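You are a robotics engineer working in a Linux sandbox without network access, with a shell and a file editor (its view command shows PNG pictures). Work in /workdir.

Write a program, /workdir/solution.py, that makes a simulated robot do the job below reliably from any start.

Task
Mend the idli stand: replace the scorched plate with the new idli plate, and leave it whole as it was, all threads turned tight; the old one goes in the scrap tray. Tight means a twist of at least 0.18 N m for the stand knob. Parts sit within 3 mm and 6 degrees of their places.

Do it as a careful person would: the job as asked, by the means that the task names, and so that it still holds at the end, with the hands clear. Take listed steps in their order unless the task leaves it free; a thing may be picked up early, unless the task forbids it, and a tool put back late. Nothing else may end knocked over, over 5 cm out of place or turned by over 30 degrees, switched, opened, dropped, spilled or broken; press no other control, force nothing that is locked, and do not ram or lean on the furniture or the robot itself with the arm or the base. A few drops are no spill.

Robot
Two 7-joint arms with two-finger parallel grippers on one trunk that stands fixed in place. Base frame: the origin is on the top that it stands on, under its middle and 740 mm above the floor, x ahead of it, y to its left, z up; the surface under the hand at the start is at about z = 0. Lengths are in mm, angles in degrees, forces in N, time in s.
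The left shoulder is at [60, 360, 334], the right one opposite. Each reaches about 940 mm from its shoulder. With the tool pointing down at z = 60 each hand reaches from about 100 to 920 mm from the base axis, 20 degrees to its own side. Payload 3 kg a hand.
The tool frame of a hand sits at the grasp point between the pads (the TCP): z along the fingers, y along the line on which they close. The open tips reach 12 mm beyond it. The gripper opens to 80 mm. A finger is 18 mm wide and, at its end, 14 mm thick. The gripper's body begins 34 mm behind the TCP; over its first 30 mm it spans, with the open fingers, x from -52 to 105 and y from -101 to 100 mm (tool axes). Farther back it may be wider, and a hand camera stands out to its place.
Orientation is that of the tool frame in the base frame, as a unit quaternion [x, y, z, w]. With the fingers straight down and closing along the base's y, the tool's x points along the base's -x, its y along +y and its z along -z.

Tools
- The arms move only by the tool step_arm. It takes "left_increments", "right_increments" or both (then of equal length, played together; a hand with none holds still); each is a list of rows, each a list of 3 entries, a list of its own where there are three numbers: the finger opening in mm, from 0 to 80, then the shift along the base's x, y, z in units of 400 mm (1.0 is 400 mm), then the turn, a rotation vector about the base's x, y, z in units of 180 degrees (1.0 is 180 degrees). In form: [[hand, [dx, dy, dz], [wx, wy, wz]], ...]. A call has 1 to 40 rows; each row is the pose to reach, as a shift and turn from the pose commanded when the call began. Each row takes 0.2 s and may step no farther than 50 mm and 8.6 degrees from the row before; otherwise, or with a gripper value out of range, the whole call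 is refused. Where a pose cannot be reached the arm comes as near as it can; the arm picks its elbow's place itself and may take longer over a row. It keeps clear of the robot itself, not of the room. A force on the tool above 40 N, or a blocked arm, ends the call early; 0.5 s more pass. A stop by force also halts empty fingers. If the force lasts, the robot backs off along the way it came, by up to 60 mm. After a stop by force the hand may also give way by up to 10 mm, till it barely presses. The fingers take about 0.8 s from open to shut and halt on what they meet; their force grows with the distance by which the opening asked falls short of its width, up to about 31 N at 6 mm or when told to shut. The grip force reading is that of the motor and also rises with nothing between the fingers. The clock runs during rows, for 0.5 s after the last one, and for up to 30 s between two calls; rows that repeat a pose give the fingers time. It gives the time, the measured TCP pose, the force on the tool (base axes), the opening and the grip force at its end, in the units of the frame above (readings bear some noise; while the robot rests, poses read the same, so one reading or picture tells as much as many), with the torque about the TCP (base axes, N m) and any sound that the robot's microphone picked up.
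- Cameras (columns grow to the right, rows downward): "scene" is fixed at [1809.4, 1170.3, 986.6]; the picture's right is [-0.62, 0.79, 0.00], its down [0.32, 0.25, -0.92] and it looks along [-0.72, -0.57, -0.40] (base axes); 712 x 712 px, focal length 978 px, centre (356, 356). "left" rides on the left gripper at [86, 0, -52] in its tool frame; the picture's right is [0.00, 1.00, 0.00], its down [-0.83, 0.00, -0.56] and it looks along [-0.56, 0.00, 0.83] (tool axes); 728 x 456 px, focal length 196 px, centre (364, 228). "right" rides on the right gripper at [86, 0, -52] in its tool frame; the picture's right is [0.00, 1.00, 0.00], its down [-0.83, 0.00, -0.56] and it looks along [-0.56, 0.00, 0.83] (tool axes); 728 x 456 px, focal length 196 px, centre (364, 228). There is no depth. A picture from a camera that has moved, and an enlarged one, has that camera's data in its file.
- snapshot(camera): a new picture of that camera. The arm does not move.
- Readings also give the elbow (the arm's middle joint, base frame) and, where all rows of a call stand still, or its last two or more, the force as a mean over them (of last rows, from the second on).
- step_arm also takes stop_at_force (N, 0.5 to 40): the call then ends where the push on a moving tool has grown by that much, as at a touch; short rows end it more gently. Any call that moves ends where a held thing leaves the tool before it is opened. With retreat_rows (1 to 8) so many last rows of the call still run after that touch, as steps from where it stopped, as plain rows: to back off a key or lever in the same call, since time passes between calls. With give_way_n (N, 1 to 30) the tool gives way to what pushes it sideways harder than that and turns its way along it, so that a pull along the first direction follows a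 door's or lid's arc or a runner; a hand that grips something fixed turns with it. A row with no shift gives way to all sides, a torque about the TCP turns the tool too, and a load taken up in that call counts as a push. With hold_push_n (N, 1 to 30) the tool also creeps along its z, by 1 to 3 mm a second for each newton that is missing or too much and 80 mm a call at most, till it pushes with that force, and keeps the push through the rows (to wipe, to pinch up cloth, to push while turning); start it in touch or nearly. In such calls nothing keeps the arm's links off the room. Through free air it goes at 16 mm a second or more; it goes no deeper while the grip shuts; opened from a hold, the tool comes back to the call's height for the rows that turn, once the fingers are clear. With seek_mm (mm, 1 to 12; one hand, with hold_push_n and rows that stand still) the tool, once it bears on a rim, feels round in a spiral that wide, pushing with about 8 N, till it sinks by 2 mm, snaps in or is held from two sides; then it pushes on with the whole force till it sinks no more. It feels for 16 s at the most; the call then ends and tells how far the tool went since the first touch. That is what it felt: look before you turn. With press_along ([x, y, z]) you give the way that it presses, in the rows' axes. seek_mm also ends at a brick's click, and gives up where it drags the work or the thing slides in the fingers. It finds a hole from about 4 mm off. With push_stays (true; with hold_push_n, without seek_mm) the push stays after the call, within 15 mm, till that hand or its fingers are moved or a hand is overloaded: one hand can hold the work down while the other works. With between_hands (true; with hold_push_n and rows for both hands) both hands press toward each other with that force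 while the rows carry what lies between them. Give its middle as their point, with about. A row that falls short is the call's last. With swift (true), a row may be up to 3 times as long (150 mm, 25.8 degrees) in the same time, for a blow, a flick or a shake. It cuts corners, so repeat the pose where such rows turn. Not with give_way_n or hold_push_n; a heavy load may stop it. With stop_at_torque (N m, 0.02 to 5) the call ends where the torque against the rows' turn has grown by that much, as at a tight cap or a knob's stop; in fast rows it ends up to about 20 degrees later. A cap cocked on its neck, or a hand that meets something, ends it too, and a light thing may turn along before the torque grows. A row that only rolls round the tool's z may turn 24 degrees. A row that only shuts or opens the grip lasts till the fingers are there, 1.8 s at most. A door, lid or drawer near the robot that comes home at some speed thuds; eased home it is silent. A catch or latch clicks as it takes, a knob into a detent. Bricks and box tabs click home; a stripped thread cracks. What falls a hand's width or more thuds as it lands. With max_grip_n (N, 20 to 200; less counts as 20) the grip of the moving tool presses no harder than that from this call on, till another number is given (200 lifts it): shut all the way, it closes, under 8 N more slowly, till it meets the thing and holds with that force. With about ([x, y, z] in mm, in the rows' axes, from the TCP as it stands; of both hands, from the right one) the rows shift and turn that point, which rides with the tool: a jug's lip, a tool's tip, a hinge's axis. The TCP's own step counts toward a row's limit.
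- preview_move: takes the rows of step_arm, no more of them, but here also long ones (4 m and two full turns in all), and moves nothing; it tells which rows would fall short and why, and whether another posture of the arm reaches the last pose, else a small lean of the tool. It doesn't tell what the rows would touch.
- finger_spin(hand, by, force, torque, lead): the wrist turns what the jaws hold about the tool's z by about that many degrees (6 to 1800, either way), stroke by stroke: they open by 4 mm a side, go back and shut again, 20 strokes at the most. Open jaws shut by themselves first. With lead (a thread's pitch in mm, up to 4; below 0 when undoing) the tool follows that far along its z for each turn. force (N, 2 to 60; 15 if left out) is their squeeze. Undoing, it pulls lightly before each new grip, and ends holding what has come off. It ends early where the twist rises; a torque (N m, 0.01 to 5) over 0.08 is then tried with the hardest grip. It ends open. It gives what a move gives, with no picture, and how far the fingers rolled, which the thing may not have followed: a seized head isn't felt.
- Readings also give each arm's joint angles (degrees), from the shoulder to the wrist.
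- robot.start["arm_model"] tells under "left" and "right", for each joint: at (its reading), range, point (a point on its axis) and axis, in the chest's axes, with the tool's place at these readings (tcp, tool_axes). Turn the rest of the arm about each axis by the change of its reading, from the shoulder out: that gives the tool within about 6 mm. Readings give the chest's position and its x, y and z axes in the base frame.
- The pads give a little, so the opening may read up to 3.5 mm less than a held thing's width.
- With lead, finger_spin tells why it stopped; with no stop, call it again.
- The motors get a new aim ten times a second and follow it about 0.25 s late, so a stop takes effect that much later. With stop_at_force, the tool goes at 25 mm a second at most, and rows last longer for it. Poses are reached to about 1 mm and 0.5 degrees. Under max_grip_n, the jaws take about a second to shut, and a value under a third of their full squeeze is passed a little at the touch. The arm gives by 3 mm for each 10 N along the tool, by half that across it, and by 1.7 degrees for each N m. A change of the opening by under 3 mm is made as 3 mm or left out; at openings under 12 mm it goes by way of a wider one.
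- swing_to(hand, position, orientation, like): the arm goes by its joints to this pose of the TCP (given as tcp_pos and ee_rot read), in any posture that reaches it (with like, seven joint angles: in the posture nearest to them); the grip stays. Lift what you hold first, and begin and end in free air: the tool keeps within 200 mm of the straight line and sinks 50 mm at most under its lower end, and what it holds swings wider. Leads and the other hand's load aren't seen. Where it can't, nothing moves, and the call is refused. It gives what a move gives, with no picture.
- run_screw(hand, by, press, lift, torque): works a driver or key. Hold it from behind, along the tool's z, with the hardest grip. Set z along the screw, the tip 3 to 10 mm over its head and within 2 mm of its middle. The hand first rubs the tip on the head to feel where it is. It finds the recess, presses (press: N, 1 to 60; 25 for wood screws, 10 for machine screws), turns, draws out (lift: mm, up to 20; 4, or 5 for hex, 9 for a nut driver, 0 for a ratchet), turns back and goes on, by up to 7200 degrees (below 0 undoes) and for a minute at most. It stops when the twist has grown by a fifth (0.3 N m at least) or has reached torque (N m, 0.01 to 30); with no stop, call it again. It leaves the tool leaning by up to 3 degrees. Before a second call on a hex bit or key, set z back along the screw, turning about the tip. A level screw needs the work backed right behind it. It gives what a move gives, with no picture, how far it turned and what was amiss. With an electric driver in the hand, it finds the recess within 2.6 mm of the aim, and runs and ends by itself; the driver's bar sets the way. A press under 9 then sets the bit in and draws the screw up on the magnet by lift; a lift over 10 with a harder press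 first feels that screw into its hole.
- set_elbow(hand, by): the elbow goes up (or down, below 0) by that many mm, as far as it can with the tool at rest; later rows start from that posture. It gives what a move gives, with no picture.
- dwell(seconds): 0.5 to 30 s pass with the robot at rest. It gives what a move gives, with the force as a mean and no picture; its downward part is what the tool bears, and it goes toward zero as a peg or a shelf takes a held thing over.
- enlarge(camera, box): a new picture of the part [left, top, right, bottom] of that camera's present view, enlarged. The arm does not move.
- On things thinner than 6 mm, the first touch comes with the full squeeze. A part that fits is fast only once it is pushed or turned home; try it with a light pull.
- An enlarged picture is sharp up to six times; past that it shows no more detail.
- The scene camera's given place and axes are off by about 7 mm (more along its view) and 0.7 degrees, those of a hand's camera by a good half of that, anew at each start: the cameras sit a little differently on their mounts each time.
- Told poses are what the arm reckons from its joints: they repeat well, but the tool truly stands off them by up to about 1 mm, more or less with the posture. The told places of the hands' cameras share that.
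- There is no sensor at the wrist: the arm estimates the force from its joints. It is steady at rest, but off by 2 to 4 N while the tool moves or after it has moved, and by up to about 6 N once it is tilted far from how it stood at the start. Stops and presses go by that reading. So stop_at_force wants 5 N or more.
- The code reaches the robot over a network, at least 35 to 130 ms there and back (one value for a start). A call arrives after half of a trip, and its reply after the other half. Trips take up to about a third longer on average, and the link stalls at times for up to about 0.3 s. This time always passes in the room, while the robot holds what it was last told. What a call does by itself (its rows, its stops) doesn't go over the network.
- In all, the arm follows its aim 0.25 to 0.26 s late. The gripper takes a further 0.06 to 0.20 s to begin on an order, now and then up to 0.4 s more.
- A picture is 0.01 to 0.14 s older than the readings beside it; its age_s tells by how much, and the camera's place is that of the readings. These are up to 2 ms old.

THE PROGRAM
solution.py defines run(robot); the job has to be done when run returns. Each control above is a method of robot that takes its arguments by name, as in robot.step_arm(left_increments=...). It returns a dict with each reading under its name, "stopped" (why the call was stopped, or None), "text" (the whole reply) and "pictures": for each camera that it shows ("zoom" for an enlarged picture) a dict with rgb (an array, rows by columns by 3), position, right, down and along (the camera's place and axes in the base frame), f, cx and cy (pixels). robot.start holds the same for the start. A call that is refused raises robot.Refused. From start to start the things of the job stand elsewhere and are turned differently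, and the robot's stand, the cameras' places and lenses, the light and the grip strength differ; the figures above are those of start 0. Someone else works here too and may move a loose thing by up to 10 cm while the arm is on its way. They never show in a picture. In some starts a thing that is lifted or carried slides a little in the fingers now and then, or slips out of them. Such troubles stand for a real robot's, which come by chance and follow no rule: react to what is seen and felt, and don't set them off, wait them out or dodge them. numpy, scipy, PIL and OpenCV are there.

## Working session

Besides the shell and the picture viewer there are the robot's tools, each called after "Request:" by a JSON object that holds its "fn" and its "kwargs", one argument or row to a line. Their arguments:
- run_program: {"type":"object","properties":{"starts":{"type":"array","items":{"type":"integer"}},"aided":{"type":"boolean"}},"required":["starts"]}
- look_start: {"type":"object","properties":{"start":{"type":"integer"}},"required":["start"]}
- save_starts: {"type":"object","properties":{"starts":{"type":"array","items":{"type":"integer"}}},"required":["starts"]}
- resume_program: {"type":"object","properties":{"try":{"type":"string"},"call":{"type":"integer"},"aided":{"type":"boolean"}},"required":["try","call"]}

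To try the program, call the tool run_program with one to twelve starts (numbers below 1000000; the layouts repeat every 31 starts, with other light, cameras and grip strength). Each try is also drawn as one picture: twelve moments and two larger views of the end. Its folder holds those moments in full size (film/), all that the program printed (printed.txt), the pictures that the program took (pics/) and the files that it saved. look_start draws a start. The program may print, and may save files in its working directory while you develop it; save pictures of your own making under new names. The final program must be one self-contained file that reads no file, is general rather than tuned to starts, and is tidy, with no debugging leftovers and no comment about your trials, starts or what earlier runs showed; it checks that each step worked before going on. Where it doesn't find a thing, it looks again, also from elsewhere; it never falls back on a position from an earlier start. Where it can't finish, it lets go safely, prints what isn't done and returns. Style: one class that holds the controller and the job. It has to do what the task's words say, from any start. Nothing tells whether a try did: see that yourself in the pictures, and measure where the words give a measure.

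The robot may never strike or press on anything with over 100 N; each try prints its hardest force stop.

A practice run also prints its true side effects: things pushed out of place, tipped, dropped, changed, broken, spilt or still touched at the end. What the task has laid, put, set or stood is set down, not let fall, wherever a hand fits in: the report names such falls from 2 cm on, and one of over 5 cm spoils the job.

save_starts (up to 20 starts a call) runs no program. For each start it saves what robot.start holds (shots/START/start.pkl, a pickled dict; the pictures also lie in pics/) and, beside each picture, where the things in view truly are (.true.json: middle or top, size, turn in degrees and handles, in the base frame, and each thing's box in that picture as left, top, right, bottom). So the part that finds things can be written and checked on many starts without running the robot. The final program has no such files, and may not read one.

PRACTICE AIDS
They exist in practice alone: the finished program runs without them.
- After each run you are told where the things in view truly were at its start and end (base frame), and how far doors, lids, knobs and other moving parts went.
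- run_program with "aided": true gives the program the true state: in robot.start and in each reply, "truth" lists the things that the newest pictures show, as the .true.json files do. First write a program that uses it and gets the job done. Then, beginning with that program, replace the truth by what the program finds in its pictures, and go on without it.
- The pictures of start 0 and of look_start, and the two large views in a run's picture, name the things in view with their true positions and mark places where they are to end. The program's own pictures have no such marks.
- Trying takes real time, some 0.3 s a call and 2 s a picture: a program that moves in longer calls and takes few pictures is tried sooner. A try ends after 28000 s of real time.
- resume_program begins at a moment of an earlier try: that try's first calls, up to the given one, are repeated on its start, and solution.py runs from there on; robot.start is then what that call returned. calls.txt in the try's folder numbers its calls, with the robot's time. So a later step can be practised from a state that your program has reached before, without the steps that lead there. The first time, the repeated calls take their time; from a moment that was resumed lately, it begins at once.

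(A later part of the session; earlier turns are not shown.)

View /tmp/m1.png

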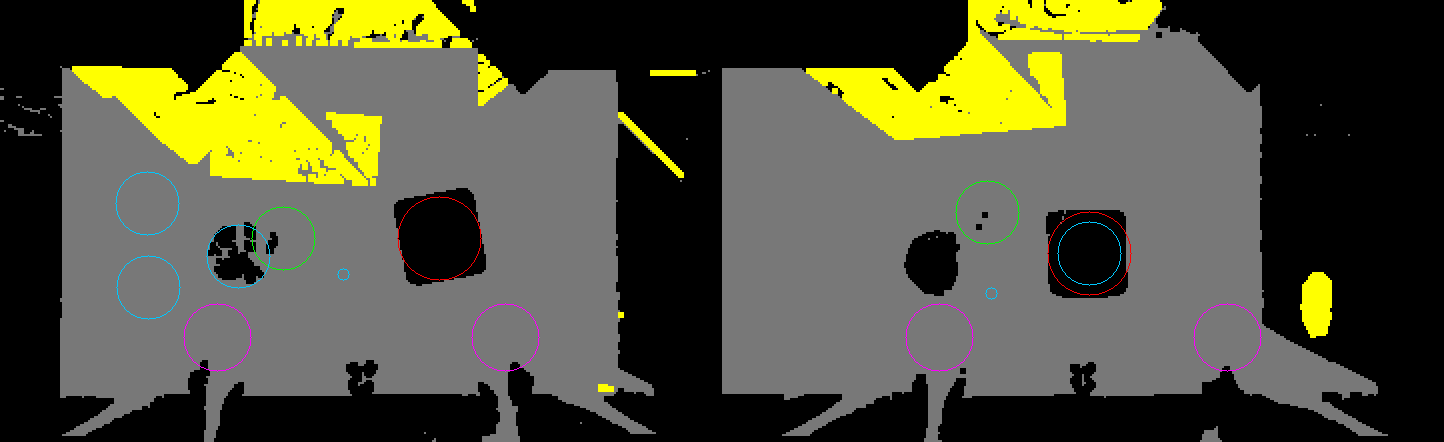

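```bash
cd /workdir && wc -l src.py && sed -n 1,420p src.py
```

```text
1457 src.py
"""Mend the idli stand: swap its scorched plate for the new one and screw the knob tight again.

Lengths are in mm and angles in degrees; poses are 4 x 4 matrices in the base frame.
A step that goes wrong raises RuntimeError, upon which the robot looks round and tries it again.
"""
import itertools

import cv2
import numpy as np
from scipy.optimize import least_squares
from scipy.spatial.transform import Rotation

SIDE = {'left': 1, 'right': -1}
DOWN = np.diag([-1.0, 1.0, -1.0])

# The parts; heights count from the underside of each.
PLATE_RADIUS, FACE_TOP, RIM_TOP, HUB_BOTTOM, HUB_TOP = 80, 13.8, 22, 12, 42
LEVELS, FIRST_SEAT, SPACING, STAGGER, ROD_TOP = 4, 18, 30, 60, 164
KNOB_RADIUS, NECK_RADIUS, KNOB_HEIGHT, KNOB_SEAT = 14.4, 9.7, 26, 150
THREAD_LENGTH, THREAD_ANGLE = 6, 6 * 360
TRAY_SIZE, TRAY_FLOOR, TRAY_TOP = 210, 4, 28
HUB_WIDTH, KNOB_WIDTH, EDGE_WIDTH = (19, 24), (23, 33), (0.7, 14)  # the least and most that the shut fingers read on each

# The way of working.
LEAN = 42           # a hand on a hub leans so far that the rod passes in front of it
LOWEST_ON_ROD = 66.7  # any lower, and the rod's tip meets the camera's bracket
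UPRIGHT_CAMERA = 34  # at this lean the hand's camera looks straight down
PAD_MIDDLE, GRIP_DEPTH, KNOB_GRIP = 3, 6, 17
ROLLS = 75, 45, 22.5  # how far the wrist rolls either way on the knob: the most that it has room for
TIPPING = 50, -30   # from one lean to the other the hand turns a knob on the table by nearly a quarter
SCOOP = 44          # banked so far, the open hand gets one fingertip down to the table
WIGGLE = 25         # turning the knob so far on the rod's tip lets it slip on
HOVER, HIGH = 220, 380
TALLEST = 280       # height granted to whatever else stands on the table
PUSH = 15           # N on the knob, so that the table holds the stand against the twist
TIGHT = 0.3         # N m, with a margin over the 0.18 asked for
MOST_STEPS, MOST_TROUBLES = 60, 10
CELL, MAP_HALF = 5, 900
KNOB, NEW, SCORCHED = 'knob', 'new plate', 'scorched plate'

# Balls (x, y, z, radius) that fill the hand and wrist, in the tool frame.
HAND_BALLS = np.array([(0, y, -62, 32) for y in (-72, -36, 0, 36, 72)]
                      + [(93, 0, -69, 22), (55, 0, -84, 12), (-40, 0, -66, 22),
                         (0, 0, -115, 46), (0, 0, -160, 48), (0, 0, -215, 50)], float)


def turn(axis, degrees):
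    return Rotation.from_rotvec(np.multiply.outer(degrees, np.eye(3)['xyz'.index(axis)]), degrees=True).as_matrix()


def rotvec(rotation):
    return Rotation.from_matrix(rotation).as_rotvec(degrees=True)


def pose(position=(0, 0, 0), rotation=np.eye(3)):
    """A pose, or a stack of them."""
    T = np.zeros(np.broadcast_shapes(np.shape(position)[:-1], np.shape(rotation)[:-2]) + (4, 4))
    T[..., :3, :3], T[..., :3, 3], T[..., 3, 3] = rotation, position, 1
    return T


def tool_pose(position, yaw, lean, bank=0):
    """The fingers point down; the hand then leans toward `yaw` from them, or banks to the right of that."""
    return pose(position, turn('z', yaw) @ turn('y', lean) @ turn('x', bank) @ DOWN)


def scoop_pose(side, out=71, z=48, bank=SCOOP):
    """The hand banked toward +x, with the finger of one side below the other."""
    return tool_pose((out, 0, z), 90 * side, 0, bank * side)


def transfers(source, goals, turns, leans, yaws=np.arange(-180, 180, 15)):
    """All pairs of a grip at the source and a drop at a goal, with the first and the last lean."""
    yaw, goal, twist = (a.ravel() for a in np.meshgrid(yaws, np.arange(len(goals)), turns))
    return np.stack([tool_pose(source, yaw, leans[0]), tool_pose(np.array(goals)[goal], yaw + twist, leans[-1])], 1)


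def nudge(v):
    return pose(v[:3], Rotation.from_rotvec(v[3:], degrees=True).as_matrix())


def at_height(T, z):
    T = T.copy()
    T[..., 2, 3] = z
    return T


def apply(T, points):
    """Points given in a frame, or in each of a stack of frames, as points of the base frame."""
    shift = T[:3, 3] if T.ndim == 2 else T[..., None, :3, 3]
    return np.asarray(points, float) @ np.swapaxes(T[..., :3, :3], -1, -2) + shift


def apart(A, B):
    return np.linalg.norm(A[..., :2, 3] - B[..., :2, 3], axis=-1)


def yaw_of(T):
    return np.degrees(np.arctan2(-T[..., 0, 1], T[..., 1, 1]))


def heading_of(vector):
    return np.degrees(np.arctan2(vector[..., 1], vector[..., 0]))


def tilt_of(T):
    return np.degrees(np.arccos(np.clip(T[2, 2], -1, 1)))


def wrap(angle, period=360):
    return (angle + period / 2) % period - period / 2


def polar(radius, angle):
    return np.stack([radius * np.cos(np.radians(angle)), radius * np.sin(np.radians(angle))], -1)


def outline(circles):
    """Points and outward normals on level circles given as (x, y, z, radius, count)."""
    points, normals = [], []
    for x, y, z, radius, count in circles:
        normals.append(np.c_[polar(1, (np.arange(count) + 0.5) * 360 / count), np.zeros(count)])
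        points.append([x, y, z] + radius * normals[-1])
    return np.vstack(points), np.vstack(normals)


CUPS = [(*polar(46, a), FACE_TOP, 28.5, 30) for a in (0, 120, 240)]
HOLES = [(*polar(r, a + b), FACE_TOP, 3.28, 10)
         for a in (60, 180, 300) for r, b in ((45, 0), (62, -9.75), (62, 9.75))]
RIM = [(0, 0, RIM_TOP, PLATE_RADIUS, 48), (0, 0, RIM_TOP, PLATE_RADIUS - 1.5, 24)]
HUB = [(0, 0, HUB_TOP, 11, 16), (0, 0, HUB_TOP, 4.65, 8)]
FACE, FLAT, PLATE = outline(CUPS + HOLES), outline(CUPS + HOLES + RIM), outline(CUPS + HOLES + RIM + HUB)
UNDERSIDE = outline(CUPS + HOLES + [(0, 0, FACE_TOP, 78.3, 48), (0, 0, FACE_TOP, 79.7, 24), (0, 0, FACE_TOP, 5.5, 24)])
OVERTURN = pose((0, 0, FACE_TOP + HUB_BOTTOM), turn('x', 180))  # puts a plate's underside where its face was
KNOB_PARTS = (outline([(0, 0, -7.5, KNOB_RADIUS, 24), (0, 0, 7, KNOB_RADIUS, 24), (0, 0, 9, 1, 4)])[0],
              outline([(0, 0, -17, NECK_RADIUS, 24), (0, 0, -7.5, NECK_RADIUS, 24)])[0])
KNOB_RESTS = [pose((0, 0, 17))] + [pose((0, 0, KNOB_RADIUS), turn('z', a) @ turn('y', 90)) for a in range(0, 360, 10)]
FOOT = outline([(0, 0, 2, 61.2, 90), (0, 0, 30, 11, 16)])
MIDDLE = pose((300, 0, 0))
ASIDE = {hand: tool_pose((280, 740 * side, 480), 60 * side, 0) for hand, side in SIDE.items()}
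PARKED = {hand: tool_pose((100, 1020 * side, 420), 86 * side, 0) for hand, side in SIDE.items()}


class IdliStandMender:
    def __init__(self, robot):
        self.robot = robot
        self.readings = dict(robot.start)
        self.opening = dict.fromkeys(SIDE, 80)
        self.arms = {hand: {key: np.array(value, float) for key, value in robot.start['arm_model'][hand].items()}
                     for hand in SIDE}
        self.chest = pose(robot.start['chest position'], np.transpose(robot.start['chest axes']))
        self.camera_error = {hand: np.eye(4) for hand in SIDE}
        self.calibrated = set()
        self.blank_view = {}
        for hand in SIDE:
            view = self.as_view(hand, robot.start['pictures'][hand])
            self.blank_view[hand] = dict(view, camera=np.linalg.inv(self.tcp(hand)) @ view['camera'])
        self.table_colour = {}
        self.free = self.tall_distance = None
        self.stand = self.top = self.tray = None   # the stand's foot, its top plate, the scrap tray
        self.stack = ['plate %d' % (level + 1) for level in range(LEVELS)]
        self.wanted = list(self.stack)
        self.yaws = []                             # the lowest plate's yaw, as each plate of the stack implied it
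        self.count = None                          # plates on the stand when it was last seen
        self.top_scorched = False
        self.screwed = THREAD_ANGLE                # how far the knob is turned onto its thread; None while it is off
        self.twist_reached = None
        self.inspected = False
        self.missing = None                        # the thing that is in the hand, or lost
        self.blocked = []
        self.lying = {}                            # name: pose, of the loose things on the table
        self.hand = None                           # the hand at work
        self.refuge = None                         # tool pose in which what is held can be set down

    # ------------------------------------------------------------------ moving

    def call(self, control, **arguments):
        reply = getattr(self.robot, control)(**arguments)
        self.readings.update(reply)
        return reply

    def tcp(self, hand):
        return pose(self.readings[hand + '_tcp_pos'], Rotation.from_quat(self.readings[hand + '_ee_rot']).as_matrix())

    def rows(self, hand, poses):
        here = self.tcp(hand)
        return {hand + '_increments': [[self.opening[hand], ((T[:3, 3] - here[:3, 3]) / 400).tolist(),
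                                        (rotvec(T[:3, :3] @ here[:3, :3].T) / 180).tolist()] for T in poses]}

    def between(self, hand, A, B, share, arc=True):
        """The pose part way from A to B, on a line that is straight or that bends round the shoulder."""
        position = A[..., :3, 3] + share * (B[..., :3, 3] - A[..., :3, 3])
        if arc:
            shoulder = self.shoulder(hand)
            a, b, line = ((spot[..., :2] - shoulder) @ [1, 1j] for spot in (A[..., 3], B[..., 3], position))
            bend = a * (b / a) ** share
            position[..., :2] = shoulder + polar(np.maximum(abs(line), np.minimum(abs(bend), 300)), np.angle(bend, deg=True))
        whole = rotvec(B[..., :3, :3] @ np.swapaxes(A[..., :3, :3], -1, -2))
        return pose(position, Rotation.from_rotvec(share * whole, degrees=True).as_matrix() @ A[..., :3, :3])

    def move(self, goal, step=45, arc=False, touch=None):
        """Ease the working hand to a pose; with `touch` (N), return whether it met something."""
        hand, start = self.hand, self.tcp(self.hand)
        samples = np.array([self.between(hand, start, goal, s, arc)[:3, 3] for s in np.linspace(0, 1, 21)])
        length = 20 * np.linalg.norm(np.diff(samples, axis=0), axis=1).max()
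        angle = np.linalg.norm(rotvec(goal[:3, :3] @ start[:3, :3].T))
        count = int(max(length / step, angle / 8.2) * np.pi / 2) + 1
        poses = [self.between(hand, start, goal, np.sin(np.pi / 2 * (i + 1) / count) ** 2, arc) for i in range(count)]
        options = {'stop_at_force': touch} if touch else {}
        for first in range(0, count, 40):
            stopped = self.call('step_arm', **self.rows(hand, poses[first:first + 40]), **options)['stopped']
            if stopped and touch and 'force on the tool' in stopped:
                return True
            if stopped:
                raise RuntimeError('the %s hand %s' % (hand, stopped))
        if np.linalg.norm(self.tcp(hand)[:3, 3] - goal[:3, 3]) > 15:
            raise RuntimeError('the %s hand fell short of its goal' % hand)
        return False

    def settle(self, goal):
        """Take out what error is left after a move in free air."""
        for _ in range(3):
            self.call('dwell', seconds=0.5)
            miss = np.linalg.inv(goal) @ self.tcp(self.hand)
            if np.linalg.norm(miss[:3, 3]) < 0.4 and np.linalg.norm(rotvec(miss[:3, :3])) < 0.3:
                return
            self.move(goal)

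    def lift(self, z, **options):
        return self.move(at_height(self.tcp(self.hand), z), **options)

    def in_reach(self, poses):
        return 'every row is in reach' in self.robot.preview_move(**self.rows(self.hand, poses))['text']

    def rise(self, z):
        """Take the empty hand up; where the robot is in the way, turned first or toward the table's middle."""
        here = self.tcp(self.hand)
        shares = (0, 0.5, 1) if here[2, 3] > HOVER - 10 else (0,)
        for yaw, share in itertools.product((0, 25, -25, 50, -50, 75, -75), shares):
            turned = pose(here[:3, 3], turn('z', yaw) @ here[:3, :3])
            goal = pose((*here[:2, 3] + share * (MIDDLE[:2, 3] - here[:2, 3]), z), turned[:3, :3])
            if self.in_reach([turned, goal]):
                if yaw:
                    self.move(turned)
                return self.move(goal, 35)
        return self.lift(z, step=35)

    def set_fingers(self, opening):
        self.opening[self.hand] = opening
        self.call('step_arm', **self.rows(self.hand, [self.tcp(self.hand)]))

    def roll(self, angle, step, **options):
        """Turn the tool about its own axis, clockwise as seen from behind."""
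        start, count = self.tcp(self.hand), int(abs(angle) / step) + 1
        poses = [start @ pose(rotation=turn('z', angle * (i + 1) / count)) for i in range(count)]
        poses = [start] * (3 if 'hold_push_n' in options else 0) + poses
        stopped = self.call('step_arm', **self.rows(self.hand, poses), **options)['stopped']
        if stopped:
            raise RuntimeError('the %s hand %s' % (self.hand, stopped))

    def holds(self, width):
        return width[0] < self.readings[self.hand + '_gripper_width'] < width[1]

    def swing(self, hand, goal, joints=None):
        """Take an empty hand up and over to a pose high above the table; return whether it got there."""
        self.hand = hand
        if apart(self.tcp(hand), PARKED[hand]) < 50:
            self.move(ASIDE[hand], arc=True)
        if self.tcp(hand)[2, 3] < HIGH - 10:
            self.rise(HIGH)
        if joints is None:
            options, margin = self.postures(hand, goal[None])
            joints = options[0, margin[0].argmax()]
        try:
            reply = self.call('swing_to', hand=hand, position=goal[:3, 3].tolist(), like=joints.tolist(),
                              orientation=Rotation.from_matrix(goal[:3, :3]).as_quat().tolist())
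        except self.robot.Refused:
            return False
        return not reply['stopped']

    def park(self, hand):
        """Stretch an arm out to its side, clear of the table and of the other arm."""
        if apart(self.tcp(hand), PARKED[hand]) > 20:
            if not self.swing(hand, ASIDE[hand]):
                raise RuntimeError('the %s arm cannot get out of the way' % hand)
            self.move(PARKED[hand], arc=True)

    def take_turn(self, hand):
        self.park(next(other for other in SIDE if other != hand))
        self.hand = hand

    # ------------------------------------------------------------------ planning

    def shoulder(self, hand):
        return apply(self.chest, self.arms[hand]['point'][0])[:2]

    def forward(self, hand, joints):
        """Tool poses, and the joints' points and axes, for rows of joint angles."""
        arm, T = self.arms[hand], np.tile(self.chest, (len(joints), 1, 1))
        points, axes = [], []
        for angle, point, axis in zip((joints - arm['at']).T, arm['point'], arm['axis']):
            points.append(T[:, :3, :3] @ point + T[:, :3, 3])
            axes.append(T[:, :3, :3] @ axis)
            rotation = Rotation.from_rotvec(np.outer(angle, axis), degrees=True).as_matrix()
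            T = T @ pose(point - rotation @ point, rotation)
        return T @ pose(arm['tcp'], arm['tool_axes'].T), np.stack(points, 1), np.stack(axes, 1)

    def track(self, hand, joints, goals, rounds=3, load=0):
        """Lead the joints to the goals as the arm would; return them with the margin that is left."""
        low, high = self.arms[hand]['range'].T
        for left in range(rounds, -1, -1):
            T, points, axes = self.forward(hand, joints)
            miss = np.c_[(goals[:, :3, 3] - T[:, :3, 3]) / 300,
                         np.radians(rotvec(goals[:, :3, :3] @ T[:, :3, :3].transpose(0, 2, 1)))]
            if left:
                J = np.dstack([np.cross(axes, T[:, None, :3, 3] - points) / 300, axes])
                change = np.degrees(J @ np.linalg.solve(J.transpose(0, 2, 1) @ J + 0.003 * np.eye(6), miss[..., None]))
                change = change[..., 0] / np.maximum(1, abs(change).max(1) / 30)
                joints = np.clip(joints + change, low, high)
        margin = np.minimum(self.clearance(hand, T, points, axes, load), 3 * np.minimum(joints - low, high - joints).min(1))
        return joints, np.where(np.linalg.norm(miss, axis=1) < 0.01, np.minimum(margin, 45), -99)

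    def clearance(self, hand, T, points, axes, load):
        """Least distance of the arm, and of a load of that radius, from the robot and from what stands about."""
        def beside(start, end, radius):
            line = np.subtract(end, start)
            share = np.clip((balls - start) @ line / (line @ line), 0, 1)
            return np.linalg.norm(balls - start - share[..., None] * line, axis=-1) - radius

        def over(distance, top):
            return np.hypot(np.maximum(distance, 0), np.maximum(balls[..., 2] - top, 0))

        elbow, wrist = points[:, 3], points[:, 4]
        forearm = wrist - axes[:, 4] * np.sum((wrist - elbow) * axes[:, 4], 1, keepdims=True)
        arm = [(points[:, 1] + points[:, 2]) / 2, points[:, 2], elbow + 45 * axes[:, 3], elbow - 45 * axes[:, 3],
               0.7 * forearm + 0.3 * wrist, 0.35 * forearm + 0.65 * wrist, wrist + 55 * axes[:, 5], wrist - 55 * axes[:, 5]]
        carried = np.c_[polar(max(load - 20, 0), np.arange(0, 360, 45)), np.full(8, HOVER - 20)][:8 if load else 0]
        balls = np.concatenate([np.stack(arm, 1), apply(T, HAND_BALLS[:, :3]), carried + T[:, None, :3, 3] * (1, 1, 0)], 1)
        radii = np.r_[np.full(len(arm), 58), HAND_BALLS[:, 3], np.full(len(carried), 20)]
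        x, y = self.shoulder(hand)
        own_base = beside((x, y, 0), (x, y, 340), 85)
        own_base[:, :5] = np.inf
        gaps = [own_base, beside((0, 0, 110), (-200, 0, 1000), 22), beside((-80, 0, 75), (30, 0, 75), 58),
                beside((x, -y, 0), (x, -y, 340), 85), beside((x - 45, -y, 334), (x + 45, -y, 334), 80),
                beside((x, -y, 334), (x, -1.5 * y, 620), 90)]
        gaps = np.min(gaps, 0)
        guarded = np.arange(len(radii)) < len(arm) + len(HAND_BALLS)  # what the robot keeps clear of itself by itself
        gaps = [np.maximum(gaps, guarded * (gaps + radii + 25) / 2)]
        if self.tall_distance is not None:
            column, row = np.moveaxis(np.clip((balls[..., :2] + MAP_HALF) // CELL, 0, 2 * MAP_HALF // CELL).astype(int), -1, 0)
            gaps.append(over(self.tall_distance[row, column], TALLEST))
            away = np.linalg.norm(balls[..., :2] - self.stand[:2, 3], axis=-1)
            stand = np.minimum(over(away - PLATE_RADIUS, self.seat(len(self.stack) - 1) + RIM_TOP), over(away - 15, ROD_TOP))
            gaps.append(np.where(((apart(T, self.stand) > 30) & (load == 0))[:, None], stand, np.inf))
        return (np.min(gaps, 0) - radii).min(1)

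    def postures(self, hand, goals, swivels=(0, -30, 30, -60, 60)):
        """For each goal, postures with the elbow swung aside by about those angles, and their margins."""
        side, swivel = SIDE[hand], np.tile(swivels, len(goals))
        goals = np.repeat(goals, len(swivels), 0)
        bearing = heading_of(goals[:, :2, 3] - 210 * goals[:, :2, 2] - self.shoulder(hand))
        seeds = np.tile([0.0, 10, 0, 115, 0, 60, 0], (len(goals), 1))
        seeds[:, 0], seeds[:, 2] = -side * (bearing + swivel), 0.8 * side * swivel
        seeds[:, 6] = wrap(side * (yaw_of(goals) - bearing) + 45) - 45
        joints, margin = self.track(hand, seeds, goals, 25)
        return joints.reshape(-1, len(swivels), 7), (margin - abs(joints[:, 2]) / 10).reshape(-1, len(swivels))

    def legs(self, hand, grip, drop, roll, height):
        """The way from over the drop to the grip and back, as (tool pose, whether it is carried along there)."""
        def rolled(T):
            return [T @ pose(rotation=turn('z', a)) for a in (roll / 2, roll, 0, -roll / 2, -roll, 0)]

        over_grip, over_drop = at_height(grip, height), at_height(drop, height)
        way = [(T, False) for T in (rolled(grip) if roll and apart(grip, self.stand).max() < 30 else [])]
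        way += [(self.between(hand, grip, over_grip, s), False) for s in (0.5, 1)]
        way += [(self.between(hand, over_grip, over_drop, s), True) for s in np.arange(1, 11) / 10]
        way += [(self.between(hand, over_drop, drop, s), False) for s in (0.5, 1)]
        way += [(T, False) for T in (rolled(drop) if roll and apart(drop, self.stand).max() < 30 else [])]
        return way + [(over_drop, False), (at_height(drop, HIGH), False)]

    def routes(self, pairs, load, roll, height):
        """The pairs of grip and drop that an arm has a clear way for, best first, as (hand, joints, grip, drop)."""
        found = []
        grips, index = np.unique(pairs[:, 0], axis=0, return_inverse=True)
        for hand in SIDE:
            joints, margin = self.postures(hand, grips)
            pair, posture = np.nonzero(((margin > 0) & (margin >= np.sort(margin, 1)[:, -2:-1]))[index.ravel()])
            if not len(pair):
                continue
            grip, drop = pairs[pair, 0], pairs[pair, 1]
            joints, margin = self.track(hand, joints[index.ravel()[pair], posture], grip, 0)
            for T, carried in self.legs(hand, grip, drop, roll, height):
                alive = margin > 0
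                if alive.any():
                    joints[alive], left = self.track(hand, joints[alive], T[alive], load=load * carried)
                    margin[alive] = np.minimum(margin[alive], left)
            effort = apart(grip, drop) + abs(wrap(yaw_of(drop) - yaw_of(grip))) + 2 * abs(joints[:, 2]) + abs(joints[:, 4])
            merit = margin - effort / 30 + 4 * (hand == self.hand)
            found += [(merit[i], hand, joints[i], grip[i], drop[i]) for i in np.nonzero(margin > 0)[0]]
        return [route[1:] for route in sorted(found, key=lambda route: -route[0])]

    def set_out(self, pairs, load, roll=0, height=HOVER):
        """Choose a route that the arm confirms and hover over its far end; return (grip, drop), or None."""
        tried = []
        for hand, joints, grip, drop in self.routes(pairs, load, roll, height) if len(pairs) else ():
            if any(hand == other and abs(joints - posture).max() < 20 for other, posture in tried):
                continue
            tried.append((hand, joints))
            self.take_turn(hand)
            if self.swing(hand, at_height(drop, HIGH), joints):
                way = [T for T, _ in self.legs(hand, grip, drop, roll, height)]
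                if self.in_reach(way[::-1] + [grip]):
                    self.lift(height)
                    self.call('dwell', seconds=0.5)
                    return grip, drop
            if len(tried) > 12:
                break
        return None

    def room(self, points, handled=None):
```

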